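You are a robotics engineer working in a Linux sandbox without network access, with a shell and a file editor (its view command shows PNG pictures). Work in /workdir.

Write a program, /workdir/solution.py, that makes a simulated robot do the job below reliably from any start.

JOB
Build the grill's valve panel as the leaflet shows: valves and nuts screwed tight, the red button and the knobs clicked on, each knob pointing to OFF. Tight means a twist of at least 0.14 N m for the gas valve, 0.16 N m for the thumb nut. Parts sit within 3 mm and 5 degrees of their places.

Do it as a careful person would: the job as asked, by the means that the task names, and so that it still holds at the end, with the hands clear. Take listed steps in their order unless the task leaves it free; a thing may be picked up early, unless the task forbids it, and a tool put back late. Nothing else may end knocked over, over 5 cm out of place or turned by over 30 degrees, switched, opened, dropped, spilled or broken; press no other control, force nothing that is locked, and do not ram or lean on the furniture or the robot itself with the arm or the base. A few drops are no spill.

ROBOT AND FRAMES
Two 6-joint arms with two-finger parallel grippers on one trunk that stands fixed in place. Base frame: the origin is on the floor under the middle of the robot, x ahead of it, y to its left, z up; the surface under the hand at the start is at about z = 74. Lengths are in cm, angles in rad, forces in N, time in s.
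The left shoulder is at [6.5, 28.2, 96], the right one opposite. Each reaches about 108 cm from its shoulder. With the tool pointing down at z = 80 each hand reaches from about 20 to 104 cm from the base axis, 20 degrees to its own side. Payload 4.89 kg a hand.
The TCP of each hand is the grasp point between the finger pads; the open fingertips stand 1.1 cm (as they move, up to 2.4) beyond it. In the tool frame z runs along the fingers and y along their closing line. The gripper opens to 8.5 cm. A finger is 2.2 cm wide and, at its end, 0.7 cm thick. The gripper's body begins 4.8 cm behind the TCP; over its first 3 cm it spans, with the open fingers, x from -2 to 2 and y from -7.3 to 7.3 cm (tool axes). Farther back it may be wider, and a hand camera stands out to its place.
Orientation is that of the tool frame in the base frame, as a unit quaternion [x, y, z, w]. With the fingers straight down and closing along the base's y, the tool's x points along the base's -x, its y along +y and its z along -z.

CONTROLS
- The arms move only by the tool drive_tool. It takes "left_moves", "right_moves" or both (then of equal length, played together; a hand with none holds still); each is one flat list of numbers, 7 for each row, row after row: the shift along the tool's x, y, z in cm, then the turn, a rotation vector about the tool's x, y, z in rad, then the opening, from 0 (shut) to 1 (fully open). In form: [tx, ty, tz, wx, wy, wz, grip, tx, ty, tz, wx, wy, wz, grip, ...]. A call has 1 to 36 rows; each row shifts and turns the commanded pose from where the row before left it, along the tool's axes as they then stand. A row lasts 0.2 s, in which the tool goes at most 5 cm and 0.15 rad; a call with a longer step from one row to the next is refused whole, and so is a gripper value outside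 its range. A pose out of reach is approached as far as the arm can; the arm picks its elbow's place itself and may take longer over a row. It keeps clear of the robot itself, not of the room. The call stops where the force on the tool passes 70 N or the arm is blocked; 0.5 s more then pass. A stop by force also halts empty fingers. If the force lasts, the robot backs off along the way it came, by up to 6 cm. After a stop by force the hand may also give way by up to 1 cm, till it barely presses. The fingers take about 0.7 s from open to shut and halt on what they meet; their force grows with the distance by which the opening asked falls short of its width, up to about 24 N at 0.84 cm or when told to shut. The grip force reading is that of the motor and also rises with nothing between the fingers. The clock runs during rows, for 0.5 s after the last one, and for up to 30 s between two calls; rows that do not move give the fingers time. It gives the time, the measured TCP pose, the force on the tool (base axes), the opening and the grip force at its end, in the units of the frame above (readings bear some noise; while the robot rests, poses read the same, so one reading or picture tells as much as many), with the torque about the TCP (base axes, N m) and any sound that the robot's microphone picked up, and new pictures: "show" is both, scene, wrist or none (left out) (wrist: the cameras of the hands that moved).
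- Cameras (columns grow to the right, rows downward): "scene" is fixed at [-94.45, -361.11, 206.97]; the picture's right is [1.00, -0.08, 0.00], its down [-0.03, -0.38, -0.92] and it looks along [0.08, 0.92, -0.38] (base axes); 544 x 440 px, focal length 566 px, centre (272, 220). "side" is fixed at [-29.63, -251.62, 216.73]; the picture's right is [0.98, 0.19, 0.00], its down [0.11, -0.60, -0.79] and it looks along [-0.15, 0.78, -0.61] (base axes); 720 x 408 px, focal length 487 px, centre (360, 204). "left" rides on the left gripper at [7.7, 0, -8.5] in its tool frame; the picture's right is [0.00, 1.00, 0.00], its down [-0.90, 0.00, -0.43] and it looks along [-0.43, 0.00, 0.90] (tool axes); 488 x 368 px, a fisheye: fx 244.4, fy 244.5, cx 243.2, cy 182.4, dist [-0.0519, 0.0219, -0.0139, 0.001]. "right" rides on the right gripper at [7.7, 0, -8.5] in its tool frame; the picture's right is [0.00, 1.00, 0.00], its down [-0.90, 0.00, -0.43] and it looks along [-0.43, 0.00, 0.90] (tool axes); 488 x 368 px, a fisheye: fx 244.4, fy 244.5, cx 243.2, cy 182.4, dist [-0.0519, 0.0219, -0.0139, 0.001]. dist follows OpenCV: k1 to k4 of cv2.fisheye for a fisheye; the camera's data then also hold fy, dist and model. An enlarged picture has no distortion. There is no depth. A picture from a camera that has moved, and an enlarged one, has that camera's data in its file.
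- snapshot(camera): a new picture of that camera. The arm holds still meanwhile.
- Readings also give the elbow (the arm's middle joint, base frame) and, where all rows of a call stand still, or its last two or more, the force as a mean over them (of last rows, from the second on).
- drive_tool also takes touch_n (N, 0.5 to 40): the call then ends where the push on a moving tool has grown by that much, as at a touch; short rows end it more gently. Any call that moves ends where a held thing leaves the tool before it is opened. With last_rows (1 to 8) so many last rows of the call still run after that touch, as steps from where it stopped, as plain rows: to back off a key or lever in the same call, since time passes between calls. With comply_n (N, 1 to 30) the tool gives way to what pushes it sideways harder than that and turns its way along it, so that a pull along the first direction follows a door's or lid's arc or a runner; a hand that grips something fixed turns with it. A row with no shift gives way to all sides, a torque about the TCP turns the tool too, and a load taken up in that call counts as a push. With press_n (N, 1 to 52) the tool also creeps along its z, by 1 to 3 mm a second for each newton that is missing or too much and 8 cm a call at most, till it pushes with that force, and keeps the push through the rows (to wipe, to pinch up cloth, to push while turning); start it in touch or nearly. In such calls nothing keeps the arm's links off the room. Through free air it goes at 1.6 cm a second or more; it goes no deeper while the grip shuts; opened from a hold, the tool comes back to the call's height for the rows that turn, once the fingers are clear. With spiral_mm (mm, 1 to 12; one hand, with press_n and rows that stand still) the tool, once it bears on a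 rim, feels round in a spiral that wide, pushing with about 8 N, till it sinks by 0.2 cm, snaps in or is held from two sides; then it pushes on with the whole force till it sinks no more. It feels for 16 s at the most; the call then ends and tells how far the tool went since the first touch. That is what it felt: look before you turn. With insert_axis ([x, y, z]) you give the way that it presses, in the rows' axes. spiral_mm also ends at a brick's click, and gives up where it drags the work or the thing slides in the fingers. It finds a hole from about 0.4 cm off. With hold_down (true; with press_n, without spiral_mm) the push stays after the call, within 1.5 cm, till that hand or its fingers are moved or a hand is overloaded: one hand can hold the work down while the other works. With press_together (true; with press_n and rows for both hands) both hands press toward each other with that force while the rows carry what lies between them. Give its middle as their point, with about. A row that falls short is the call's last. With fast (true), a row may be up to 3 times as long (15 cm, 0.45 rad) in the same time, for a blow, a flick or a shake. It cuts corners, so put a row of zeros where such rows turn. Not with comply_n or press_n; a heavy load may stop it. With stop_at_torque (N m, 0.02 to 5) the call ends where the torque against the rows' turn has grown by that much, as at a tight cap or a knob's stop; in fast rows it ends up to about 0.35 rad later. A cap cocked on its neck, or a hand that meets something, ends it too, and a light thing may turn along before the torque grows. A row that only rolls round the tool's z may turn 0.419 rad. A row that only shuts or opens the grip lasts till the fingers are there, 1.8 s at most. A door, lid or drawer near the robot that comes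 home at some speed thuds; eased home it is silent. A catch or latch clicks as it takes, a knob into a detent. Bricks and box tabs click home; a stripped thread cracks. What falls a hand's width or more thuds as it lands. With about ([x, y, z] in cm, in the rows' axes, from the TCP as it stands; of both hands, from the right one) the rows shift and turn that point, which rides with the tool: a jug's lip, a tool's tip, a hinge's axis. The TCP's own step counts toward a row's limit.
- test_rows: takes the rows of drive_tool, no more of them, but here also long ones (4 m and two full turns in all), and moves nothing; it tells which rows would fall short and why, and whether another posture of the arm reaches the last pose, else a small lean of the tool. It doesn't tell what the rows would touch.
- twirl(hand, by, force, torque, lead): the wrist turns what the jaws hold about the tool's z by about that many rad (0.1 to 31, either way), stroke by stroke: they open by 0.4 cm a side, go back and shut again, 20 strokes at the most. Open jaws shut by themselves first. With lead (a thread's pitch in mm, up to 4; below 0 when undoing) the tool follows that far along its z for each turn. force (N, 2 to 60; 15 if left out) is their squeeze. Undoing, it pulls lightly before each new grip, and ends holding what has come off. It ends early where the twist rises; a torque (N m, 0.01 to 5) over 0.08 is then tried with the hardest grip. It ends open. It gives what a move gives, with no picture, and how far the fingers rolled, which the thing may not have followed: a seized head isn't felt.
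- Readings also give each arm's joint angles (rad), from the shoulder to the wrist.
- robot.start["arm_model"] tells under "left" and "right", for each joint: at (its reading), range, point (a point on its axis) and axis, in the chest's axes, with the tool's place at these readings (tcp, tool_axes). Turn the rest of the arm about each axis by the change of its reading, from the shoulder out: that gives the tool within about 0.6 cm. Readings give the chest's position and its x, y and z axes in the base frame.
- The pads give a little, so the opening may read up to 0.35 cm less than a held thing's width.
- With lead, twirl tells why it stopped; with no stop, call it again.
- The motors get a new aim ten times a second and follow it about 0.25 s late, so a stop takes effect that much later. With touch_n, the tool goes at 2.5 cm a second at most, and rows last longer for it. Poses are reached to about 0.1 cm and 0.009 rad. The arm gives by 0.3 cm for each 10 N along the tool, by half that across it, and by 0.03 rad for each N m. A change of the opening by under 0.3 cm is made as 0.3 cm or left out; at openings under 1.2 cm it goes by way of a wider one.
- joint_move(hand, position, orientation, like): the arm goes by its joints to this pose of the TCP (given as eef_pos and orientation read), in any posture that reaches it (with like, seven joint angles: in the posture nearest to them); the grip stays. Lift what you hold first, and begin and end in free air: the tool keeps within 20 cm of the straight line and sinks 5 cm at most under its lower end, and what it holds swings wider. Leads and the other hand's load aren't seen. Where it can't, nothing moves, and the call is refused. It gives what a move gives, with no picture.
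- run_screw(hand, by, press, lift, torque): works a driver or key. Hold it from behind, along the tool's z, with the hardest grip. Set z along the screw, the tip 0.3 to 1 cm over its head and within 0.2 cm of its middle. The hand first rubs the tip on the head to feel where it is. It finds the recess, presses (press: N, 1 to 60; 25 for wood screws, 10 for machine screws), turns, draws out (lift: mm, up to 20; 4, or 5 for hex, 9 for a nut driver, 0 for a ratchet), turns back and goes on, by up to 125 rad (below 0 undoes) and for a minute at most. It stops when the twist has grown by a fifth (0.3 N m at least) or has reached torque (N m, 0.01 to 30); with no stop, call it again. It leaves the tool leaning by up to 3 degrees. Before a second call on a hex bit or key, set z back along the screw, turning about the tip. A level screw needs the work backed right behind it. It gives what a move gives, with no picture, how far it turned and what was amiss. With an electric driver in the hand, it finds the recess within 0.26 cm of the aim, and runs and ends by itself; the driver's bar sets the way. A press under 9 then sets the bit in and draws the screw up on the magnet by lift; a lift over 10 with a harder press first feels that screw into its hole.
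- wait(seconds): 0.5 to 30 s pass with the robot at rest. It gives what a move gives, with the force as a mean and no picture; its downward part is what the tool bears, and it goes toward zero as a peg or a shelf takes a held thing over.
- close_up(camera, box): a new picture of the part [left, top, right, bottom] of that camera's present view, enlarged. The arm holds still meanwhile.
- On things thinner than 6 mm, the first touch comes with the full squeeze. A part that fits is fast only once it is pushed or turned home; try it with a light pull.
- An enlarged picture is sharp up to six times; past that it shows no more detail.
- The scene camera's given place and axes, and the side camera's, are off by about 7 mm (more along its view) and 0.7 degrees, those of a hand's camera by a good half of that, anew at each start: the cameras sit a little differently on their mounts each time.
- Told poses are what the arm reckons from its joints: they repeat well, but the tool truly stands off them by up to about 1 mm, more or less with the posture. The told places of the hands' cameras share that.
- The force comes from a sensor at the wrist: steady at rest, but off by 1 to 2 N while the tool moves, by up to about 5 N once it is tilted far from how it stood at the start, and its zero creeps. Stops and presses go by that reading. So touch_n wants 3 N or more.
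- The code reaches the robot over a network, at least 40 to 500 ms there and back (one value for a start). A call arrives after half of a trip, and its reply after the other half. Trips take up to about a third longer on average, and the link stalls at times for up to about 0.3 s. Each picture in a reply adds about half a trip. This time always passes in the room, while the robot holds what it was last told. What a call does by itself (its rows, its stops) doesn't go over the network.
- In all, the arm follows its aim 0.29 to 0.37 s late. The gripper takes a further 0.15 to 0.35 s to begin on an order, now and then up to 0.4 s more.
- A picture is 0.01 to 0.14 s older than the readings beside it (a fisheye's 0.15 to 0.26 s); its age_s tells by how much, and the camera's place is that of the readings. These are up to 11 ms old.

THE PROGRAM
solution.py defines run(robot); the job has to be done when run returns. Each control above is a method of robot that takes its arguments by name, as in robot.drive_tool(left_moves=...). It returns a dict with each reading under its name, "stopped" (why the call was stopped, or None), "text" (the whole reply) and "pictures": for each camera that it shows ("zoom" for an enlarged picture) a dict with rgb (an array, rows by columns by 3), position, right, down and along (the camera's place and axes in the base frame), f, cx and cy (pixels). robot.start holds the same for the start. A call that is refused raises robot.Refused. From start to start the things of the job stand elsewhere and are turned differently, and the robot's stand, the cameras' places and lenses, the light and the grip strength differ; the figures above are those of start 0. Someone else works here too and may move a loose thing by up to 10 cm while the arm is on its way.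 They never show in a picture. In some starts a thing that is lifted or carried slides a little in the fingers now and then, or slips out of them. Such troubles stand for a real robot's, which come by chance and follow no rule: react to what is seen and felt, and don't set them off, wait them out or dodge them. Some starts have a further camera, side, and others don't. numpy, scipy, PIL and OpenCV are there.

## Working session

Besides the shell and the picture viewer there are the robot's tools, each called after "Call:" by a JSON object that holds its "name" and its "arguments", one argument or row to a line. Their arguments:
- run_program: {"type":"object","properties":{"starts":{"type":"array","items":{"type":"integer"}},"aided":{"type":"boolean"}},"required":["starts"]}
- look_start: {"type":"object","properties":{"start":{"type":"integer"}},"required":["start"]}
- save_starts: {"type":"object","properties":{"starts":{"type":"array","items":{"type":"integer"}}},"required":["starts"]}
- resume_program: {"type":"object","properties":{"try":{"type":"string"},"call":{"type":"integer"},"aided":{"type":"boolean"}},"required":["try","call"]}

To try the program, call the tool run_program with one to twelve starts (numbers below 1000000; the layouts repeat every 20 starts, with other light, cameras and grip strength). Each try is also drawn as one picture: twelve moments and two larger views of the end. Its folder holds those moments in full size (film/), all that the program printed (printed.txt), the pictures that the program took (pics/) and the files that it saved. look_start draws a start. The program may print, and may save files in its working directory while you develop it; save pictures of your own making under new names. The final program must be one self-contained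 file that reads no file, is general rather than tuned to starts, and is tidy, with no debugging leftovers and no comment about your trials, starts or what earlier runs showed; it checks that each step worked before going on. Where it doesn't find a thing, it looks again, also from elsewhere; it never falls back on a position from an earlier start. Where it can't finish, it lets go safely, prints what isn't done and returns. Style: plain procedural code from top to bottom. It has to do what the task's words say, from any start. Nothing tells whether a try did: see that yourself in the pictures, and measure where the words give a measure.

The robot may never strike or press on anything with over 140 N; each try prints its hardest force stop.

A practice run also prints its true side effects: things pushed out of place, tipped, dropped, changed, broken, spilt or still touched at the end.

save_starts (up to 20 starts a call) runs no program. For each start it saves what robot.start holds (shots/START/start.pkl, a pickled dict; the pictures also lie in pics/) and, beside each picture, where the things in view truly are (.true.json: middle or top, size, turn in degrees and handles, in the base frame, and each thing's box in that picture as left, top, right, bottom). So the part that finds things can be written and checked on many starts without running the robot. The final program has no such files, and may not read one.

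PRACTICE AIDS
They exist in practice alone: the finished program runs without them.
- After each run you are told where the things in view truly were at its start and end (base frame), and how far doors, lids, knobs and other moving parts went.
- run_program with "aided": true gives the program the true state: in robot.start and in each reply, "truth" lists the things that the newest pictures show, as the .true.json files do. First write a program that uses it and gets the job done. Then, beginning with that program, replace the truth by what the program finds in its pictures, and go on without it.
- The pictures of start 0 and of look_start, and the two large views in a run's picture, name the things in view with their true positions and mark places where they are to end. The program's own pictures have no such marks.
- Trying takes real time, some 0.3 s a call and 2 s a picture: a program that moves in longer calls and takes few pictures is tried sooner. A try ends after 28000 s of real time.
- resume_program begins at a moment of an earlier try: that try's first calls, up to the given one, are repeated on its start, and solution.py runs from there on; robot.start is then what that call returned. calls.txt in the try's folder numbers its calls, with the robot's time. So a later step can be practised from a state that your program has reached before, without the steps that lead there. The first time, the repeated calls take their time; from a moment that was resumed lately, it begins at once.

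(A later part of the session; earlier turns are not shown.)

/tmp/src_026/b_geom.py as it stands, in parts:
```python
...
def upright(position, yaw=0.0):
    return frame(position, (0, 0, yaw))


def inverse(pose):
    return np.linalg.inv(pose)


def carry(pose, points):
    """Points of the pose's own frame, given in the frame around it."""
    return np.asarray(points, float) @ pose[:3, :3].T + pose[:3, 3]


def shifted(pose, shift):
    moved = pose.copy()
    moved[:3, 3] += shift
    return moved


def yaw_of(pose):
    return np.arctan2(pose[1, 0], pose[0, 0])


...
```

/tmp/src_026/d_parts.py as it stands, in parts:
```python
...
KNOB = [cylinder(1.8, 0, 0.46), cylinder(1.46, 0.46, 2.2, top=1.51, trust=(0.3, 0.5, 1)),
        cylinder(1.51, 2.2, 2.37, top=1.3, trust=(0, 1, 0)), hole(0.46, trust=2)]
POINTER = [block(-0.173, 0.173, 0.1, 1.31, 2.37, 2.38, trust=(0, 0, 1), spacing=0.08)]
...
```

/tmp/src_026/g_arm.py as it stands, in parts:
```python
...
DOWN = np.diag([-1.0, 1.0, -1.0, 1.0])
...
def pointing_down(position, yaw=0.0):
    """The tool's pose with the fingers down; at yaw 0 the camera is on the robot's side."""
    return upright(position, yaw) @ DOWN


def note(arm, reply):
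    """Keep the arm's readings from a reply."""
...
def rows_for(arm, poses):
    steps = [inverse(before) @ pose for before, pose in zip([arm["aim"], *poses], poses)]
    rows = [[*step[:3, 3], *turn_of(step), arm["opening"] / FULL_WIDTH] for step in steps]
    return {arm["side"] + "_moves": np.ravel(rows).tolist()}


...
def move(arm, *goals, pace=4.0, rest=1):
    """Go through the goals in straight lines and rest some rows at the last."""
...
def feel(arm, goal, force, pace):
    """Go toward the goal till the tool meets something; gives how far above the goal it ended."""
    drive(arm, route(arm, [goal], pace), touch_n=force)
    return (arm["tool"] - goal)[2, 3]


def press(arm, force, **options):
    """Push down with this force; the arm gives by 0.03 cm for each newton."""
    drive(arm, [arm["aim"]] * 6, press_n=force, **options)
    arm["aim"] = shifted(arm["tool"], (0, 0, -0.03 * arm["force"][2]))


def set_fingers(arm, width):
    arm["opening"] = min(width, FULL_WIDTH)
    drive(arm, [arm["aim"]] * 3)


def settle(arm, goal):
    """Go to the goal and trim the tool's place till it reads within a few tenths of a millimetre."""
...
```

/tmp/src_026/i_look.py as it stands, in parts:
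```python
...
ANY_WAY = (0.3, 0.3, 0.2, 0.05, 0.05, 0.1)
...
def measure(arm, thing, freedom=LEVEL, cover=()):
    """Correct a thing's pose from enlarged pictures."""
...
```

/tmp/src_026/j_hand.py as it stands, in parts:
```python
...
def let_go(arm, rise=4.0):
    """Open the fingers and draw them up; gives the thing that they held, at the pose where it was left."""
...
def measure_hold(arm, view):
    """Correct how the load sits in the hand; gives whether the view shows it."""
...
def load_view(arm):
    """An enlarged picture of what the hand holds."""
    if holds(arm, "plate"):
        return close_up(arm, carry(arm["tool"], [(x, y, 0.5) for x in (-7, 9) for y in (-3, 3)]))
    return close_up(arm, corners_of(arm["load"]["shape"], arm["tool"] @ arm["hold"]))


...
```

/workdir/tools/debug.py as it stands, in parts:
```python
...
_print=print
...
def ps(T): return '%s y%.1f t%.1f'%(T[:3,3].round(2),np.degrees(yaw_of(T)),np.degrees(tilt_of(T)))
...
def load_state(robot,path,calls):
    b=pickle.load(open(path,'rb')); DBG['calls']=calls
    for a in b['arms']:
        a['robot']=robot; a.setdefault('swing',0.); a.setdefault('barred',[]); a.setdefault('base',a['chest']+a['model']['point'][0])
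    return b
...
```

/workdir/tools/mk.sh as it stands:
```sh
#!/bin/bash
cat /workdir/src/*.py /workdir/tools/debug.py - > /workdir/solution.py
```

View /workdir/view/a.png

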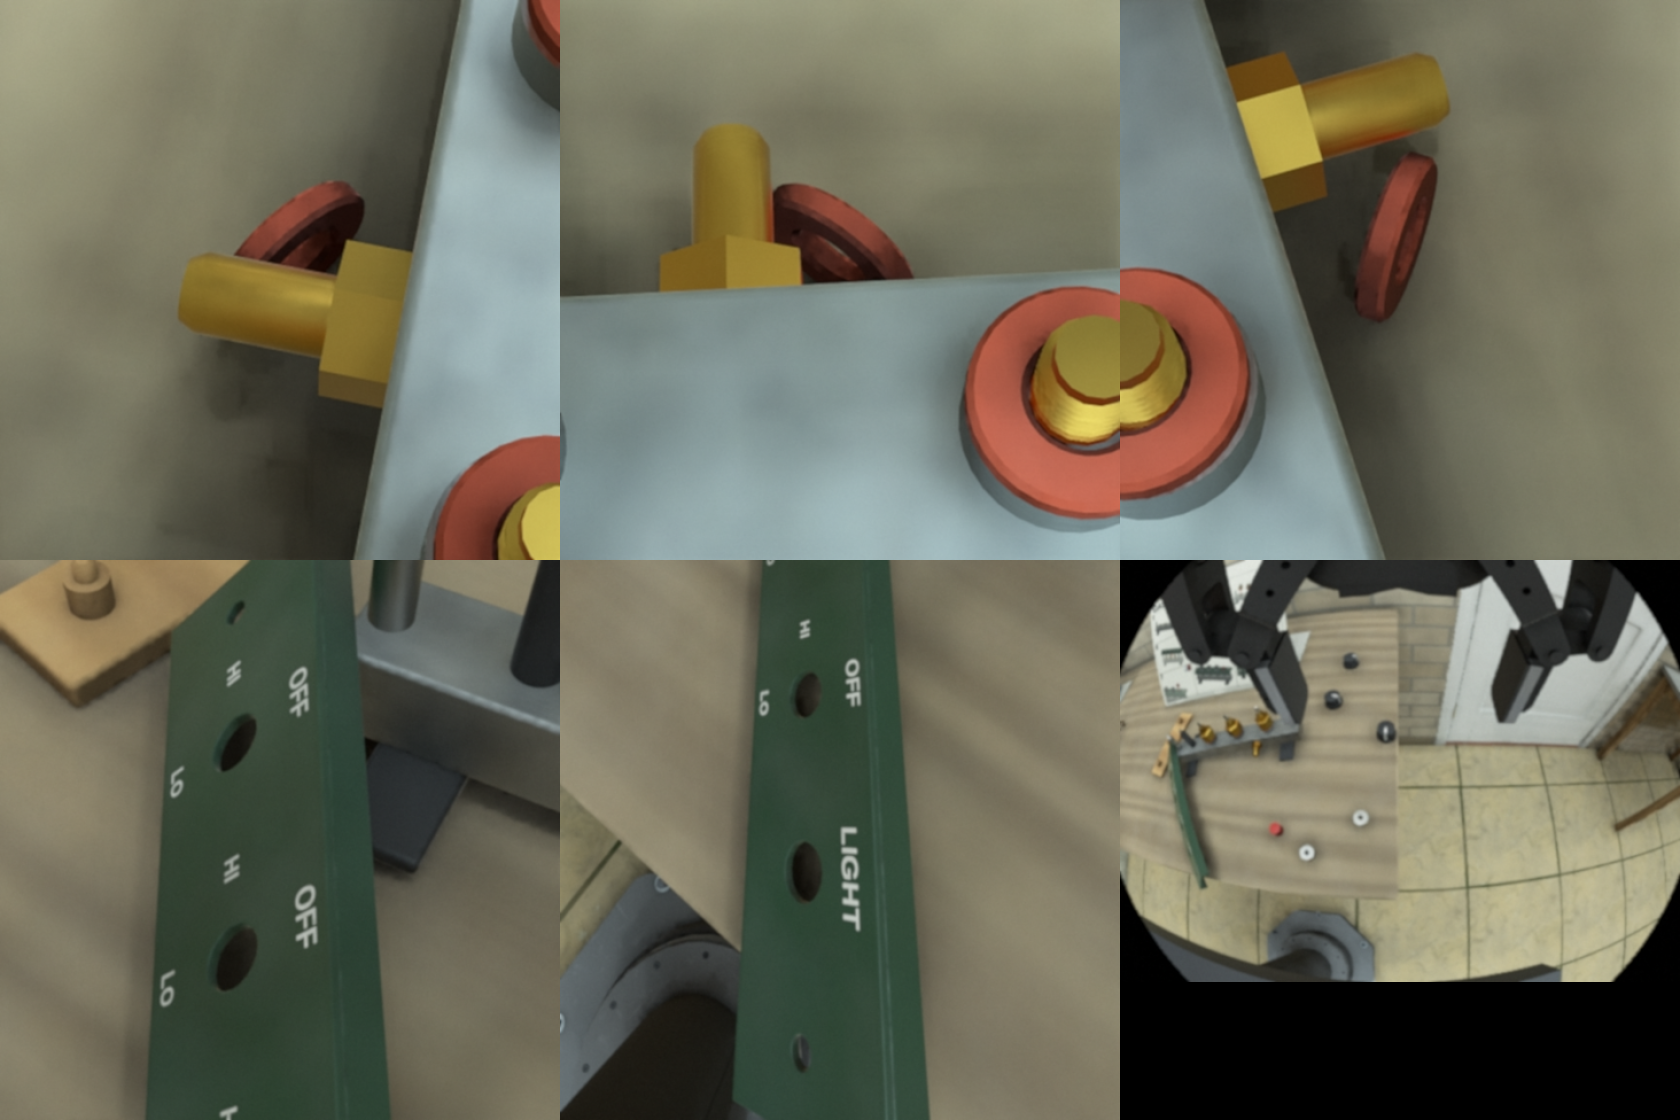

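```bash
cd /workdir; ls runs/026_start48/state_09*; sed -n '457,463p' runs/026_start48/calls.txt; cat > /tmp/kexp.py <<'EOF'

def run(robot):
    b=load_state(robot,'/workdir/runs/026_start48/state_09_446.pkl',460); arm=b['arms'][1]
    note(arm,robot.wait(seconds=0.5)); arm['aim']=shifted(arm['tool'],(0,0,-0.2)); arm['opening']=0
    th={'kind':'knob','shape':KNOB+POINTER,'pose':None}; arm['load']=th; arm['hold']=DOWN@upright((-0.03,-0.01,-3.21),np.radians(44.8))
    def look(tag):
        measure_hold(arm,load_view(arm)); _print(tag,ps(arm['tool']@DOWN),'F',arm['force'].round(1),'T',arm['torque'].round(2),'knob',ps(arm['tool']@arm['hold']),'hold',ps(DOWN@arm['hold']),th.get('clicked'),'grip',arm['width'])
    look('begin')
    for f in FORCES:
        press(arm,f); look(f)
        if th.get('clicked'): break
    move(arm,arm['tool']); look('eased')
EOF
(cat /tmp/kexp.py; echo "FORCES=(12,14,16,18,20,22,24,26,30)") | tools/mk.sh
for f in runs/0[12]*/log.txt; do grep -B3 'slipped out' $f | grep 'left the tool\|w 0\.' | sed "s|^|$(echo $f | cut -d/ -f2) |" | cut -c1-170; done
```

```text
runs/026_start48/state_09_446.pkl
457 1667.7 s drive_tool
458 1672.0 s drive_tool
459 1674.1 s drive_tool
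460 1674.4 s close_up
461 1676.6 s drive_tool
462 1678.7 s drive_tool
463 1680.0 s drive_tool
019_start15    #109 t 248.7 l [34.5  14.13 83.  ] y74.2 t27.6 F [0.9 0.4 0.3] T [-0.17  0.04  0.03] w 0.0 stopped in row 5 (left hand): the held thing left the tool; the 
019_start15    #249 t 787.8 r [36.04  4.71 88.96] y27.4 t0.3 F [-0.1  1.3  0. ] T [-0.2  -0.02  0.  ] w 0.0 stopped in row 6 (right hand): the held thing left the tool; t
019_start19    #360 t 1386.9 r [ 63.92 -26.61  88.96] y43.1 t0.2 F [ 0.2 -1.2  0.4] T [ 0.2   0.03 -0.01] w 0.0 heard: thud stopped in row 10 (right hand): the held thing
021_start12    #198 t 613.1 l [58.06 39.58 79.79] y154.0 t32.8 F [-0.7 -1.  -1.5] T [ 0.16  0.03 -0.1 ] w 0.0 stopped in row 4 (left hand): the held thing left the tool; 
021_start12    #249 t 761.5 l [59.92 38.29 80.01] y29.7 t0.3 F [-0.6 -0.6 -1. ] T [ 0.06 -0.05  0.02] w 0.59 stopped in row 4 (left hand): the held thing left the tool; t
021_start13    #194 t 537.0 l [43.09 33.64 80.03] y0.0 t0.1 F [-0.5  0.6  0.1] T [-0.07 -0.01 -0.01] w 0.6 stopped in row 4 (left hand): the held thing left the tool; the
021_start14    #323 t 971.1 l [59.52 15.93 82.32] y-8.6 t0.3 F [0.1 0.2 0. ] T [-0.05  0.05  0.03] w 0.0 stopped in row 6 (left hand): the held thing left the tool; the c
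021_start14    #371 t 1088.6 l [60.96 24.44 80.54] y101.1 t41.5 F [-1.7 -1.5 -0.2] T [ 0.11 -0.1  -0.02] w 0.0 stopped in row 11 (left hand): the held thing left the tool
025_start0    #324 t 949.6 r [59.76 -5.22 77.73] y1.1 t0.1 F [-1.1 -0.6 -0.1] T [ 0.05 -0.21 -0.02] w 0.0 stopped in row 1 (right hand): the held thing left the tool; the
026_start42    #265 t 686.1 l [31.03 24.04 79.91] y29.8 t0.2 F [ 0.2  0.2 -0.6] T [ 0.01  0.03 -0.01] w 0.61 stopped in row 4 (left hand): the held thing left the tool; t
026_start46    #155 t 379.0 l [39.46 41.52 80.22] y42.3 t51.4 F [-0.3  0.6  0.2] T [ 0.01 -0.16  0.11] w 0.0 stopped in row 15 (left hand): the held thing left the tool; 
026_start48    #248 t 755.2 l [54.97 40.46 79.9 ] y9.0 t32.6 F [ 0.9 -2.3  0.2] T [0.3  0.1  0.19] w 0.0 stopped in row 4 (left hand): the held thing left the tool; the c
```

Call:
{"name": "resume_program", "arguments": {
  "try": "026_start48",
  "call": 460,
  "aided": true
}}

```text
start 48: the program ran to its end; ended at 1690 s after 14 calls; force stops 0; side effects: vp knob1 is still touched; picture: runs/027_start48/film.png
truly, at the start (base frame, cm): gas manifold middle [56.7, 0.1, 78.7], turned 100.0 degrees; sealing washer middle [51.5, 25.2, 76.2], turned -87.0 degrees; sealing washer middle [57.3, 25.6, 76.2], turned -87.0 degrees; sealing washer middle [63.1, 25.9, 76.2], turned -87.0 degrees; fascia plate middle [40.3, -0.1, 74.8], turned -90.0 degrees; gas valve middle [38.6, 25.5, 75.3], turned 65.0 degrees; gas valve middle [57.3, 33.5, 75.3], turned -59.0 degrees; gas valve middle [55.1, 40.4, 75.3], turned 9.0 degrees; thumb nut middle [43.6, -34.1, 74.7], turned 160.0 degrees; thumb nut middle [60.4, -19.4, 74.7], turned 92.0 degrees; control knob middle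 [71.3, -32.8, 75.2], turned 164.0 degrees; control knob middle [48.3, -23.2, 75.2], turned 45.0 degrees; control knob middle [64.4, -24.8, 75.2], turned 27.0 degrees; spark button middle [68.9, 6.0, 74.9], turned 133.0 degrees; peg board middle [57.3, 25.6, 75.3], turned -87.0 degrees; leaflet middle [84.2, -2.7, 87.3], turned -90.0 degrees
truly, at the end (base frame, cm): gas manifold middle [56.6, 0.3, 78.7], turned 99.0 degrees; sealing washer middle [56.9, -2.1, 78.8], turned -77.0 degrees; sealing washer middle [57.9, -8.4, 78.8], turned -120.0 degrees; sealing washer middle [55.9, 4.2, 78.8], turned -108.0 degrees; fascia plate middle [56.6, 0.3, 81.2], turned 99.0 degrees; gas valve middle [57.9, -8.4, 81.4], turned -21.0 degrees; gas valve middle [56.9, -2.1, 81.4], turned -139.0 degrees; gas valve middle [55.9, 4.3, 81.4], turned 73.0 degrees; thumb nut middle [58.7, -13.1, 82.8], turned 143.0 degrees; thumb nut middle [54.5, 13.7, 82.8], turned -11.0 degrees; control knob middle [71.3, -32.8, 75.2], turned 164.0 degrees; control knob middle [57.9, -8.4, 83.6], turned 95.0 degrees; control knob middle [64.4, -24.8, 75.2], turned 27.0 degrees; spark button middle [68.9, 6.0, 74.9], turned 133.0 degrees; leaflet middle [84.2, -2.7, 87.3], turned -90.0 degrees; blueberry dish middle [46.0, 59.8, 76.6], turned -90.0 degrees
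begin [57.94 -8.42 85.81] y54.8 t0.3 F [ 0.6 -1.3  7.2] T [0.16 0.17 0.03] knob [57.94 -8.41 82.6 ] y99.2 t0.3 hold [-0.   -0.01 -3.21] y44.4 t0.0 None grip 2.95
12 [57.95 -8.44 85.8 ] y54.8 t0.4 F [-0.7  0.  11.4] T [0.2  0.22 0.03] knob [57.95 -8.42 82.58] y99.1 t0.4 hold [ 0.   -0.   -3.22] y44.3 t0.0 None grip 2.95
14 [57.95 -8.42 85.79] y54.8 t0.3 F [-1.5 -2.  13.8] T [0.12 0.24 0.04] knob [57.95 -8.4  82.58] y99.1 t0.3 hold [ 0.   -0.   -3.21] y44.3 t0.0 None grip 2.95
16 [57.94 -8.43 85.78] y54.7 t0.5 F [ 0.3 -0.2 15.3] T [0.11 0.22 0.03] knob [57.95 -8.41 82.6 ] y99.0 t0.5 hold [-0.   -0.   -3.18] y44.3 t0.0 None grip 2.95
18 [57.96 -8.43 85.7 ] y54.8 t0.6 F [-0.5 -0.6 16.2] T [0.15 0.16 0.04] knob [57.96 -8.42 82.57] y97.0 t0.6 hold [-0.02  0.   -3.13] y42.2 t0.0 None grip 2.95
20 [57.91 -8.38 85.36] y55.0 t0.7 F [-1.7 -1.4 17.4] T [0.29 0.21 0.15] knob [57.93 -8.41 82.49] y94.5 t0.7 hold [-0.05 -0.04 -2.87] y39.4 t0.1 True grip 2.95
eased [57.92 -8.37 85.36] y55.0 t0.5 F [-0.9  0.   6.4] T [0.33 0.08 0.25] knob [57.91 -8.42 82.46] y94.6 t0.5 hold [-0.07 -0.03 -2.9 ] y39.6 t0.1 True grip 2.95
```

```bash
cd /workdir; cat > /tmp/kexp2.py <<'EOF'

def run(robot):
    b=load_state(robot,'/workdir/runs/026_start48/state_09_446.pkl',460); arm=b['arms'][1]
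    note(arm,robot.wait(seconds=0.5)); arm['aim']=shifted(arm['tool'],(0,0,-0.2)); arm['opening']=0
    th={'kind':'knob','shape':KNOB+POINTER,'pose':None}; arm['load']=th; arm['hold']=DOWN@upright((-0.03,-0.01,-3.21),np.radians(44.8))
    def look(tag):
        measure_hold(arm,load_view(arm)); _print(tag,ps(arm['tool']@DOWN),'F',arm['force'].round(1),'T',arm['torque'].round(2),'knob',ps(arm['tool']@arm['hold']),'hold',ps(DOWN@arm['hold']),th.get('clicked'),'grip',arm['width'])
    move(arm,arm['tool'])
    if MODE=='top':
        let_go(arm); measure(arm,th,ANY_WAY); _print('loose',ps(th['pose']))
        set_fingers(arm,0); top=pointing_down(carry(th['pose'],(0,0,2.37+2.44)),yaw_of(arm['tool']@DOWN))
        settle(arm,shifted(top,(0,0,0.4))); _print('gap',feel(arm,shifted(top,(0,0,-0.4)),3.5,0.12))
        for f in (12,26):
            r=note(arm,robot.drive_tool(**rows_for(arm,[arm['aim']]*6),press_n=f)); arm['aim']=shifted(arm['tool'],(0,0,-0.03*arm['force'][2])); _print(f,r.get('heard'),ps(arm['tool']@DOWN),arm['force'],arm['torque'])
        move(arm,shifted(arm['tool'],(0,0,2))); set_fingers(arm,4.1); measure(arm,th,ANY_WAY); _print('after',ps(th['pose']))
    else:
        pose=arm['tool']@arm['hold']; arm['load']=None; set_fingers(arm,3.3); _print(arm['width'])
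        z=arm['tool'][2,3]; feel(arm,shifted(arm['tool'],(0,0,-0.8)),4,0.1); _print('sank',z-arm['tool'][2,3])
        set_fingers(arm,0); arm['load']=th; arm['hold']=inverse(arm['tool'])@pose; look('regrip')
        for f in (12,26):
            press(arm,f); look(f)
EOF
(cat /tmp/kexp2.py; echo "MODE='top'") | tools/mk.sh
```

```text
(no output)
```

Call:
{"name": "resume_program", "arguments": {
  "try": "026_start48",
  "call": 460,
  "aided": true
}}

```text
start 48: the program ran to its end; ended at 1697 s after 14 calls; force stops 0; side effects: none; picture: runs/028_start48/film.png
truly, at the start (base frame, cm): gas manifold middle [56.7, 0.1, 78.7], turned 100.0 degrees; sealing washer middle [51.5, 25.2, 76.2], turned -87.0 degrees; sealing washer middle [57.3, 25.6, 76.2], turned -87.0 degrees; sealing washer middle [63.1, 25.9, 76.2], turned -87.0 degrees; fascia plate middle [40.3, -0.1, 74.8], turned -90.0 degrees; gas valve middle [38.6, 25.5, 75.3], turned 65.0 degrees; gas valve middle [57.3, 33.5, 75.3], turned -59.0 degrees; gas valve middle [55.1, 40.4, 75.3], turned 9.0 degrees; thumb nut middle [43.6, -34.1, 74.7], turned 160.0 degrees; thumb nut middle [60.4, -19.4, 74.7], turned 92.0 degrees; control knob middle [71.3, -32.8, 75.2], turned 164.0 degrees; control knob middle [48.3, -23.2, 75.2], turned 45.0 degrees; control knob middle [64.4, -24.8, 75.2], turned 27.0 degrees; spark button middle [68.9, 6.0, 74.9], turned 133.0 degrees; peg board middle [57.3, 25.6, 75.3], turned -87.0 degrees; leaflet middle [84.2, -2.7, 87.3], turned -90.0 degrees
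truly, at the end (base frame, cm): gas manifold middle [56.6, 0.3, 78.7], turned 99.0 degrees; fascia plate middle [56.6, 0.3, 81.2], turned 99.0 degrees; gas valve middle [56.9, -2.1, 81.4], turned -139.0 degrees; gas valve middle [55.9, 4.3, 81.4], turned 73.0 degrees; thumb nut middle [58.7, -13.1, 82.8], turned 143.0 degrees; thumb nut middle [54.5, 13.7, 82.8], turned -11.0 degrees; control knob middle [71.3, -32.8, 75.2], turned 164.0 degrees; control knob middle [57.9, -8.4, 83.6], turned 99.0 degrees; control knob middle [64.4, -24.8, 75.2], turned 27.0 degrees; spark button middle [68.9, 6.0, 74.9], turned 133.0 degrees; leaflet middle [84.2, -2.7, 87.3], turned -90.0 degrees; blueberry dish middle [46.0, 59.8, 76.6], turned -90.0 degrees; wire trivet middle [65.0, 59.3, 75.5], turned -90.0 degrees; peg board middle [57.4, 25.6, 75.3], turned -87.0 degrees; dough round middle [48.0, 82.9, 75.8], turned 25.0 degrees; dough round middle [40.6, 82.9, 75.8], turned -44.0 degrees
loose [57.9  -8.48 82.64] y99.6 t0.2
gap 0.2593138069795913
12 None [57.88 -8.48 87.26] y54.7 t0.5 [-1.  -1.6 11.4] [0.07 0.24 0.04]
26 snap [57.88 -8.49 87.13] y54.8 t0.3 [-4.6 -4.1 26.9] [0.04 0.39 0.04]
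after [57.88 -8.44 82.51] y99.4 t0.3
```

```bash
cd /workdir; (cat /tmp/kexp2.py; echo "MODE='flange'") | tools/mk.sh
```

```text
(no output)
```

Call:
{"name": "resume_program", "arguments": {
  "try": "026_start48",
  "call": 460,
  "aided": true
}}

```text
start 48: the program ran to its end; ended at 1688 s after 10 calls; force stops 0; side effects: vp knob1 is still touched; picture: runs/029_start48/film.png
truly, at the start (base frame, cm): gas manifold middle [56.7, 0.1, 78.7], turned 100.0 degrees; sealing washer middle [51.5, 25.2, 76.2], turned -87.0 degrees; sealing washer middle [57.3, 25.6, 76.2], turned -87.0 degrees; sealing washer middle [63.1, 25.9, 76.2], turned -87.0 degrees; fascia plate middle [40.3, -0.1, 74.8], turned -90.0 degrees; gas valve middle [38.6, 25.5, 75.3], turned 65.0 degrees; gas valve middle [57.3, 33.5, 75.3], turned -59.0 degrees; gas valve middle [55.1, 40.4, 75.3], turned 9.0 degrees; thumb nut middle [43.6, -34.1, 74.7], turned 160.0 degrees; thumb nut middle [60.4, -19.4, 74.7], turned 92.0 degrees; control knob middle [71.3, -32.8, 75.2], turned 164.0 degrees; control knob middle [48.3, -23.2, 75.2], turned 45.0 degrees; control knob middle [64.4, -24.8, 75.2], turned 27.0 degrees; spark button middle [68.9, 6.0, 74.9], turned 133.0 degrees; peg board middle [57.3, 25.6, 75.3], turned -87.0 degrees; leaflet middle [84.2, -2.7, 87.3], turned -90.0 degrees
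truly, at the end (base frame, cm): gas manifold middle [56.6, 0.3, 78.7], turned 99.0 degrees; fascia plate middle [56.6, 0.3, 81.2], turned 99.0 degrees; gas valve middle [56.9, -2.1, 81.4], turned -139.0 degrees; gas valve middle [55.9, 4.3, 81.4], turned 73.0 degrees; thumb nut middle [58.7, -13.1, 82.8], turned 143.0 degrees; thumb nut middle [54.5, 13.7, 82.8], turned -11.0 degrees; control knob middle [71.3, -32.8, 75.2], turned 164.0 degrees; control knob middle [57.9, -8.4, 83.6], turned 98.0 degrees; control knob middle [64.4, -24.8, 75.2], turned 27.0 degrees; spark button middle [68.9, 6.0, 74.9], turned 133.0 degrees; leaflet middle [84.2, -2.7, 87.3], turned -90.0 degrees; blueberry dish middle [46.0, 59.8, 76.6], turned -90.0 degrees; wire trivet middle [65.0, 59.3, 75.5], turned -90.0 degrees; peg board middle [57.4, 25.6, 75.3], turned -87.0 degrees; dough round middle [48.0, 82.9, 75.8], turned 25.0 degrees; dough round middle [40.6, 82.9, 75.8], turned -44.0 degrees
3.28
sank 0.3400000000000034
regrip [57.93 -8.42 85.46] y54.7 t0.4 F [ 1.1 -1.2  3. ] T [0.14 0.13 0.03] knob [57.92 -8.44 82.62] y98.8 t0.3 hold [-0.03 -0.02 -2.84] y44.1 t0.1 None grip 2.95
12 [57.95 -8.39 85.44] y54.7 t0.3 F [-1.  -2.  11.6] T [0.14 0.17 0.03] knob [57.94 -8.42 82.6 ] y98.9 t0.2 hold [-0.04 -0.02 -2.84] y44.2 t0.1 None grip 2.95
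26 [57.92 -8.38 85.35] y54.8 t0.3 F [-5.1 -2.1 27.1] T [0.16 0.3  0.06] knob [57.92 -8.42 82.47] y98.5 t0.3 hold [-0.05 -0.02 -2.88] y43.7 t0.1 True grip 2.95
```

```bash
cd /workdir; wc -l src/*.py; cat src/a_head.py src/g_arm.py
```

```text
   10 src/a_head.py
   56 src/b_geom.py
  110 src/c_shape.py
   86 src/d_parts.py
  130 src/e_fit.py
  167 src/f_find.py
  212 src/g_arm.py
   93 src/h_room.py
  152 src/i_look.py
  206 src/j_hand.py
  240 src/k_steps.py
 1462 total
import cv2
import numpy as np
from scipy.spatial import cKDTree
from scipy.spatial.transform import Rotation


class Trouble(Exception):
    """A step did not go as planned."""


# ---------------------------------------------------------------------------
# Moving the arms
# ---------------------------------------------------------------------------

DOWN = np.diag([-1.0, 1.0, -1.0, 1.0])
FULL_WIDTH = 8.5
# The front and the top of the beam that carries the arms, with a margin.
STAND = (17.0, 84.0)


def pointing_down(position, yaw=0.0):
    """The tool's pose with the fingers down; at yaw 0 the camera is on the robot's side."""
    return upright(position, yaw) @ DOWN


def note(arm, reply):
    """Keep the arm's readings from a reply."""
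    side = arm["side"]
    arm["tool"] = frame(reply[side + "_eef_pos"], Rotation.from_quat(reply[side + "_orientation"]).as_rotvec())
    arm["joints"] = np.array(reply[side + "_joint angles"])
    arm["width"] = reply[side + "_grip_width"]
    arm["force"] = np.array(reply[side + "_force"])
    arm["torque"] = np.array(reply[side + "_torque"])
    if arm["load"] and "snap" in str(reply.get("heard")):
        arm["load"]["clicked"] = True
    return reply


def new_arm(robot, side):
    model, chest = robot.start["arm_model"][side], np.array(robot.start["chest position"])
    arm = {"robot": robot, "side": side, "outward": 1 if side == "left" else -1, "model": model, "chest": chest,
           "base": chest + model["point"][0], "mount": np.zeros(6), "calibrated": False, "opening": FULL_WIDTH,
           "load": None, "swing": 0.0, "barred": []}
    note(arm, robot.start)
    arm["aim"] = arm["tool"]
    return arm


def holds(arm, kind):
    return arm["load"] is not None and arm["load"]["kind"] == kind


def linkage(arm, joints):
    """The tool's pose, and a point and the axis of each joint, at these joint angles."""
    model, carried, points, axes = arm["model"], frame(arm["chest"]), [], []
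    for point, axis, turn in zip(np.array(model["point"]), np.array(model["axis"]), joints - model["at"]):
        points.append(carry(carried, point))
        axes.append(carried[:3, :3] @ axis)
        step = np.eye(4)
        step[:3, :3] = cv2.Rodrigues(axis * turn)[0]
        step[:3, 3] = point - step[:3, :3] @ point
        carried = carried @ step
    tool = frame(model["tcp"])
    tool[:3, :3] = np.transpose(model["tool_axes"])
    return carried @ tool, np.array(points), np.array(axes)


def joints_for(arm, goal):
    """Joint angles for a tool pose, in the posture that the arm began in; None if it is too far."""
    joints = np.array(arm["model"]["at"])
    tool, points, axes = linkage(arm, joints)
    bearings = [np.arctan2(*(pose[1::-1, 3] - points[0, 1::-1])) for pose in (tool, goal)]
    joints[0] += axes[0, 2] * (bearings[1] - bearings[0])
    joints[6] += turn_of(inverse(linkage(arm, joints)[0]) @ goal)[2] * np.sign(axes[6] @ tool[:3, 2])
    for _ in range(25):
        tool, points, axes = linkage(arm, joints)
        miss = np.concatenate([(goal - tool)[:3, 3] / 40, turn_of(goal @ inverse(tool))])
        if norm(miss) < 1e-4:
            joints[6] = wrap(joints[6])
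            return joints
        rates = np.vstack([np.cross(axes, tool[:3, 3] - points).T / 40, axes.T])
        step = np.linalg.solve(rates.T @ rates + 1e-4 * np.eye(7), rates.T @ miss)
        joints += step * min(1, 0.5 / np.abs(step).max())
    return None


def reaches(arm, tool):
    """Whether the joints allow this pose, clear of the table, the upper arm, the stand and the other arm's base."""
    joints = joints_for(arm, tool)
    ways = [offset(tool, pose) for pose in arm["barred"]]
    if joints is None or any(norm(way[:2]) < 4 and norm(way[3:]) < 0.3 for way in ways):
        return False
    low, high = np.transpose(arm["model"]["range"])
    spare = np.array([0.1, 0.1, -1, 0.12, 0.1, 0.1, 0.15])
    _, points, axes = linkage(arm, joints)
    shoulder, upper_arm, wrist = points[1], np.cross(axes[3], np.cross(points[3] - points[1], axes[3])), points[4:]
    balls = hand_balls(FULL_WIDTH)
    middles, radii = carry(tool, balls[:, :3]), balls[:, 3:]
    return (np.all((joints > low + spare) & (joints < high - spare))
            and wrist[0, 2] > TABLE + 14
            and np.all(norm(middles[:, None] - np.linspace(shoulder, shoulder + upper_arm, 12)) - radii > 8.6)
            and np.all(np.any((middles - radii)[:, ::2] > STAND, 1))
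            and norm(wrist[:, :2] - arm["base"][:2] * (1, -1)).min() > 21)


def rows_for(arm, poses):
    steps = [inverse(before) @ pose for before, pose in zip([arm["aim"], *poses], poses)]
    rows = [[*step[:3, 3], *turn_of(step), arm["opening"] / FULL_WIDTH] for step in steps]
    return {arm["side"] + "_moves": np.ravel(rows).tolist()}


def offset(pose, goal):
    """The shift and the turn, along the base axes, from the pose to the goal."""
    return np.concatenate([(goal - pose)[:3, 3], turn_of(goal @ inverse(pose))])


def drive(arm, poses, **options):
    """Play a list of tool poses as rows, at the arm's present opening; gives the last reply."""
    for first in range(0, len(poses), 36):
        batch = poses[first:first + 36]
        reply = note(arm, arm["robot"].drive_tool(**rows_for(arm, batch), **options))
        lag = offset(batch[-1], arm["tool"])
        if reply["stopped"] or "press_n" in options or norm(lag[:3]) > 0.2 or norm(lag[3:]) > 0.012:
            arm["aim"] = arm["tool"]
        else:
            arm["aim"] = nudged(batch[-1], 0.25 * lag)
        if arm["load"] and (arm["width"] < 1 or "left the tool" in (reply["stopped"] or "")):
            lost, arm["load"] = arm["load"], None
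            raise Trouble(f"the {lost['kind']} slipped out of the fingers")
        if "out of reach" in reply["text"] and not reply["stopped"] and norm(lag[:3]) > 0.3:
            arm["barred"].append(batch[-1])
        if reply["stopped"] or norm(lag[:3]) > 1 or norm(lag[3:]) > 0.1:
            break
    return reply


def line(arm, start, goal, pace):
    """Poses along a straight line, pace cm apart at most; the wrist turns the way that its joints allow."""
    way = offset(start, goal)
    ends = [joints_for(arm, pose) if norm(way[:2]) > 5 or norm(way[3:]) > 0.3 else None for pose in (start, goal)]
    by_joints = ends[0] is not None and ends[1] is not None
    sweep = norm(way[3:]) + (np.sum(np.abs(ends[1] - ends[0])[[0, 5, 6]]) if by_joints else 0)
    fine = []
    for share in np.linspace(0, 1, 4 + int(norm(way[:3]) / pace * 4 + sweep / 0.03))[1:-1]:
        pose = nudged(start, share * way)
        if by_joints:
            pose[:3, :3] = linkage(arm, ends[0] + share * (ends[1] - ends[0]))[0][:3, :3]
        fine.append(pose)
    poses = [start]
    for pose, following in zip(fine, [*fine[1:], goal]):
        step = offset(poses[-1], following)
        if norm(step[:3]) > pace or norm(step[3:]) > 0.14:
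            poses.append(pose)
    return [*poses[1:], goal]


def route(arm, goals, pace):
    poses = [arm["aim"]]
    for goal in goals:
        poses += line(arm, poses[-1], goal, pace)
    return poses[1:]


def move(arm, *goals, pace=4.0, rest=1):
    """Go through the goals in straight lines and rest some rows at the last."""
    reply = drive(arm, route(arm, goals, pace) + [goals[-1]] * rest)
    if not reply["stopped"] and 0.3 < norm(offset(arm["tool"], goals[-1])[:3]) < 1.5:
        reply = drive(arm, route(arm, goals[-1:], pace) + [goals[-1]] * rest)
    miss = offset(arm["tool"], goals[-1])
    if reply["stopped"] or norm(miss[:3]) > 0.6 or norm(miss[3:]) > 0.06:
        raise Trouble(f"the {arm['side']} hand stopped short: {reply['stopped'] or 'out of reach'}")


def feel(arm, goal, force, pace):
    """Go toward the goal till the tool meets something; gives how far above the goal it ended."""
    drive(arm, route(arm, [goal], pace), touch_n=force)
    return (arm["tool"] - goal)[2, 3]


def press(arm, force, **options):
    """Push down with this force; the arm gives by 0.03 cm for each newton."""
    drive(arm, [arm["aim"]] * 6, press_n=force, **options)
    arm["aim"] = shifted(arm["tool"], (0, 0, -0.03 * arm["force"][2]))


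def set_fingers(arm, width):
    arm["opening"] = min(width, FULL_WIDTH)
    drive(arm, [arm["aim"]] * 3)


def settle(arm, goal):
    """Go to the goal and trim the tool's place till it reads within a few tenths of a millimetre."""
    move(arm, goal, pace=1.5)
    for _ in range(3):
        miss = offset(arm["tool"], goal)
        if norm(miss[:2]) < 0.06 and norm(miss[3:]) < (0.005 if holds(arm, "plate") else 0.012):
            return
        drive(arm, [nudged(arm["aim"], 0.7 * miss)])


def snapshot(arm):
    picture = arm["robot"].snapshot(camera=arm["side"])["pictures"][arm["side"]]
    arm["lens"] = as_view(picture, arm["tool"], arm["width"], arm["mount"])
    if arm["load"]:
        arm["lens"]["fingers"] += placed(arm["load"]["shape"], arm["tool"] @ arm["hold"])
    arm["camera"] = inverse(arm["tool"]) @ arm["lens"]["told"]
    return arm["lens"]


def close_up(arm, points, margin=0.8):
    """An enlarged picture that holds the points, with a margin in cm."""
    lens, camera = arm["lens"], arm["tool"] @ arm["camera"] @ frame(arm["mount"][:3], arm["mount"][3:])
    pixels = project(lens, points, camera)
    middle = (pixels.min(0) + pixels.max(0)) / 2
    half = max(40, np.ptp(pixels, axis=0).max() / 2 + margin * lens["f"] / norm(points - camera[:3, 3]).min())
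    size = np.array(lens["rgb"].shape[1::-1])
    middle = np.clip(middle, 20, size - 20)
    box = np.concatenate([np.maximum(middle - half, 0), np.minimum(middle + half, size)])
    picture = arm["robot"].close_up(camera=arm["side"], box=[int(x) for x in box])["pictures"]["zoom"]
    return as_view(picture, arm["tool"], arm["width"], arm["mount"])
```

```bash
cd /workdir; cat src/k_steps.py
```

```text
# ---------------------------------------------------------------------------
# Mounting the parts
# ---------------------------------------------------------------------------

# The leaflet's steps: each part and its place along the manifold.
STEPS = [*(("washer", x) for x in STUDS), *(("valve", x) for x in STUDS), ("plate", 0),
         *(("nut", x) for x in POSTS), *(("knob", x) for x in STUDS), ("button", IGNITER)]
# How far above home a part may come to rest when it has found its pin.
ENTERED = {"washer": 0.55, "valve": 1.0, "plate": 0.35, "nut": 0.9, "knob": 0.6, "button": 0.6}
# The pitch of the thread (mm) and the twist that it is tightened to (N m).
THREADS = {"valve": (1.5, 0.2), "nut": (1.0, 0.22)}
# How often a step is tried.
ATTEMPTS = 10


def seats_for(bench, kind, x):
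    """The poses that the part may have once it is home."""
    yaws = [0] if kind in ("plate", "knob") else np.arange(12) * np.pi / 6
    return [first(bench, "manifold")["pose"] @ upright((x, 0, SEATS[kind][1]), yaw) for yaw in yaws]


def fetch(bench, kind, x):
    """Take a part of this kind from above; gives the arm that holds it."""
    things = [thing for thing in bench["things"] if thing["kind"] == kind]
    if not things:
        raise Trouble(f"no {kind} is to be seen")
    thing, seats = things[bench["failures"] // 2 % len(things)], seats_for(bench, kind, x)
    for needed in (is_overturned, is_tipped):
        if needed(thing):
            turn_up(bench, thing)
    make_room(bench, thing, upright_grips(thing), upright_grips(thing, True), 0.25, seats)
    return take(bench, thing, upright_grips(thing), seats)


def pin_length(kind):
    """How far above home the part is when it meets the pins."""
    return 1.8 if kind == "plate" else corners_of(SEATS[kind][0], np.eye(4))[:, 2].max() - SEATS[kind][1]


def sight_pin(bench, arm, x):
    """From just beside its place, picture the load and its pin; gives the seat, or None if the pin is not there."""
    thing, manifold = arm["load"], first(bench, "manifold")
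    kind, tip = thing["kind"], SEATS[thing["kind"]][0]
    tools = [seat @ inverse(arm["hold"]) for seat in seats_for(bench, kind, x)]
    tool = roomiest(arm, obstacles(bench, thing), tools, [arm["width"] + 1.1] * len(tools))[0]
    if tool is None:
        raise Trouble(f"the {kind}'s place is out of reach")
    travel(bench, arm, tool @ frame((-1.2, 0, -pin_length(kind) - 2)))
    both = [corners_of(thing["shape"], arm["tool"] @ arm["hold"]), corners_of(tip, manifold["pose"] @ frame((x, 0, 0)))]
    view = close_up(arm, np.vstack(both), 2)
    check_hold(arm, view)
    cover = placed(thing["shape"], arm["tool"] @ arm["hold"])
    pose, match = fit([view], manifold["shape"], manifold["pose"], (0.5, 0.5, 0.1, 0, 0, 0.005), 0.35, cover)
    guesses = [pose @ frame((x + along, across, 0)) for along in (0, -0.15, 0.15) for across in (0, -0.15, 0.15)]
    base, tip_match = best_fit([view], tip, guesses, (0.1, 0.1, 0, 0, 0, 0), 0.08, cover)
    if tip_match < GOOD_MATCH or match < GOOD_MATCH - 0.2:
        return None
    manifold["pose"] = pose
    return upright(carry(base, (0, 0, SEATS[kind][1])), yaw_of(pose if kind == "knob" else arm["tool"] @ arm["hold"]))


def sight_manifold(bench, arm):
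    """From beside the manifold, picture it and the plate; gives the seat, or None if the manifold is not there."""
    seat = seats_for(bench, "plate", 0)[0]
    toward_robot = -np.sign(seat[0, 1]) * seat[:3, 1]
    travel(bench, arm, shifted(seat @ inverse(arm["hold"]), 9 * toward_robot + (0, 0, 5)))
    check_hold(arm, load_view(arm))
    if not measure_manifold(bench, arm, 0, placed(PLATE, arm["tool"] @ arm["hold"])):
        return None
    seat = seats_for(bench, "plate", 0)[0]
    move(arm, shifted(seat @ inverse(arm["hold"]), (0, 0, 5)))
    return seat


def check_hold(arm, view):
    kind = arm["load"]["kind"]
    if not measure_hold(arm, view):
        raise Trouble(f"the {kind} is not to be seen between the fingers")
    if tilt_of(DOWN @ arm["hold"]) > 0.1 or (kind in THREADS and abs(arm["hold"][0, 3]) > 0.2):
        raise Trouble(f"the {kind} has shifted in the fingers")


def bring_to_pin(bench, kind, x):
    """Fetch a part and hold it just over its pin; gives the arm, and the tool pose that has the part home."""
    arm = fetch(bench, kind, x)
    for _ in range(2):
        seat = sight_manifold(bench, arm) if kind == "plate" else sight_pin(bench, arm, x)
        if seat is not None:
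            home = seat @ inverse(arm["hold"])
            settle(arm, shifted(home, (0, 0, pin_length(kind) + 0.4)))
            return arm, home
        survey(bench)
    raise Trouble("the manifold is not where it should be")


def grasp_on_pin(bench, kind, x):
    """Grip the part that was left on its pin; gives the arm, and the tool pose that has the part home."""
    thing, bench["on_pin"] = bench["on_pin"], None
    seat, (_, width, height) = seats_for(bench, kind, x)[0], PATCHES[kind]
    colour = top_view(bench["views"], kind, SEATS[kind][1] + height)
    if colour[norm((GRID - seat[:3, 3])[..., :2]) < width / 2].mean() < 0.15:
        raise Trouble(f"the {kind} is not on its pin")
    thing["pose"] = upright(seat[:3, 3], yaw_of(seat if kind == "plate" else thing["pose"]))
    arm = grasp(bench, thing, upright_grips(thing))
    home = upright((*thing["pose"][:2, 3], seat[2, 3]), yaw_of(thing["pose"]))
    return arm, home @ inverse(arm["hold"])


def lower_onto_pin(bench, arm, home):
    """Lower the load by feel and press lightly; if it stays on top of the pin, feel round for the hole."""
    bench["on_pin"], kind = arm["load"], arm["load"]["kind"]
    feel(arm, shifted(home, (0, 0, -0.4)), 3.5, 0.12)
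    press(arm, 7)
    if (arm["tool"] - home)[2, 3] > ENTERED[kind]:
        press(arm, 7, spiral_mm=3)
    if (arm["tool"] - home)[2, 3] > ENTERED[kind]:
        bench["on_pin"] = None
        raise Trouble(f"the {kind} did not go onto its pin")


def screw_tight(arm):
    lead, torque = THREADS[arm["load"]["kind"]]
    press(arm, 8)
    for _ in range(5):
        reply = note(arm, arm["robot"].twirl(hand=arm["side"], by=31, force=15, torque=torque, lead=lead))
        arm["aim"], arm["opening"] = arm["tool"], arm["width"]
        if reply["stopped"]:
            break
    if "torque asked" not in (reply["stopped"] or ""):
        raise Trouble(f"the {arm['load']['kind']} did not tighten")


def point_to_off(bench, arm):
    """See where the knob points, now that it is on its stem, and turn it to OFF."""
    for _ in range(3):
        check_hold(arm, load_view(arm))
        pose = arm["tool"] @ arm["hold"]
        turn = wrap(yaw_of(first(bench, "manifold")["pose"]) - yaw_of(pose))
        if abs(turn) < 0.03:
            return
        move(arm, nudged(pose, (0, 0, 0, 0, 0, turn)) @ inverse(arm["hold"]), rest=2)
    raise Trouble("the knob does not point to OFF")


def click_on(arm):
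    thing = arm["load"]
    for force in (12, 26, 34, 42):
        if not thing.get("clicked"):
            press(arm, force)
    move(arm, arm["tool"])
    if not thing.get("clicked"):
        raise Trouble(f"the {thing['kind']} did not click")


def check_home(bench, arm, thing, x):
    """See that the part sits in its place, and count it as one with the manifold."""
    kind, manifold = thing["kind"], first(bench, "manifold")
    measure(arm, thing, ANY_WAY)
    measure_manifold(bench, arm, x, placed(thing["shape"], thing["pose"]))
    miss = inverse(seats_for(bench, kind, x)[0]) @ thing["pose"]
    turned = abs(yaw_of(miss)) if kind in ("plate", "knob") else 0
    if norm(miss[:2, 3]) > 0.4 or abs(miss[2, 3]) > 0.3 or max(tilt_of(miss), turned) > np.radians(5):
        raise Trouble(f"the {kind} does not sit in its place")
    seat = upright((x, 0, SEATS[kind][1]), yaw_of(miss))
    bench["assembly"] = manifold["shape"] = manifold["shape"] + placed(thing["shape"], seat)
    bench["things"], bench["on_pin"] = [other for other in bench["things"] if other is not thing], None


def mount(bench, kind, x):
    """Do one step of the leaflet, or finish it if its part was left on the pin."""
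    arm, home = grasp_on_pin(bench, kind, x) if bench["on_pin"] else bring_to_pin(bench, kind, x)
    lower_onto_pin(bench, arm, home)
    if kind == "knob" and not arm["load"].get("clicked"):
        point_to_off(bench, arm)
    if kind in THREADS:
        screw_tight(arm)
    elif kind in ("knob", "button"):
        click_on(arm)
    check_home(bench, arm, let_go(arm, 6 if kind == "plate" else 4), x)


def free_hand(bench, arm):
    """Put down what the hand still holds, and lift it."""
    arm["aim"], thing = arm["tool"], arm["load"]
    if thing and thing is bench["on_pin"]:
        let_go(arm)
    elif thing:
        move(arm, shifted(arm["aim"], (0, 0, 3)), pace=1.5)
        measure_hold(arm, load_view(arm))
        resting = np.eye(4) if tilt_of(DOWN @ arm["hold"]) < 1.2 else thing["resting"]
        set_down(bench, arm, resting, inverse(arm["hold"]))
    elif arm["opening"] == 0:
        set_fingers(arm, arm["width"] + 1.1)
    move(arm, lifted(arm))
    arm["opening"] = FULL_WIDTH


def next_step(bench):
    """Do the next step of the leaflet; at the start and after a failure, look over the table first."""
    kind, x = bench["todo"][0]
    if bench["failures"]:
        for arm in bench["arms"]:
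            free_hand(bench, arm)
    if bench["failures"] or not bench["surveys"]:
        survey(bench)
    uncalibrated = [arm for arm in bench["arms"][::-1] if not arm["calibrated"]]
    for arm in uncalibrated:
        calibrate(bench, arm)
    if uncalibrated:
        take_stock(bench)
    if bench["failures"] and kind != "plate" and not bench["on_pin"]:
        find_strays(bench, kind)
    mount(bench, kind, x)
    bench["todo"], bench["failures"] = bench["todo"][1:], 0


def new_bench(robot):
    """All that is known of the arms, the table and the work."""
    return {"arms": [new_arm(robot, side) for side in ("left", "right")], "todo": list(STEPS), "assembly": MANIFOLD,
            "things": [], "spots": [], "surveys": 0, "on_pin": None, "failures": 0}


def run(robot):
    bench = new_bench(robot)
    while bench["todo"] and bench["failures"] < ATTEMPTS:
        try:
            next_step(bench)
        except (Trouble, robot.Refused) as trouble:
            print(f"Trying again: {trouble}.")
            bench["failures"] += 1
    for arm in bench["arms"]:
        try:
            free_hand(bench, arm)
            park(arm, arm["swing"])
        except (Trouble, robot.Refused) as trouble:
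            print(f"Could not clear the {arm['side']} hand: {trouble}.")
    if bench["todo"]:
        print("Not done:", ", ".join(kind for kind, _ in bench["todo"]))
    else:
        print("The panel is built.")
```

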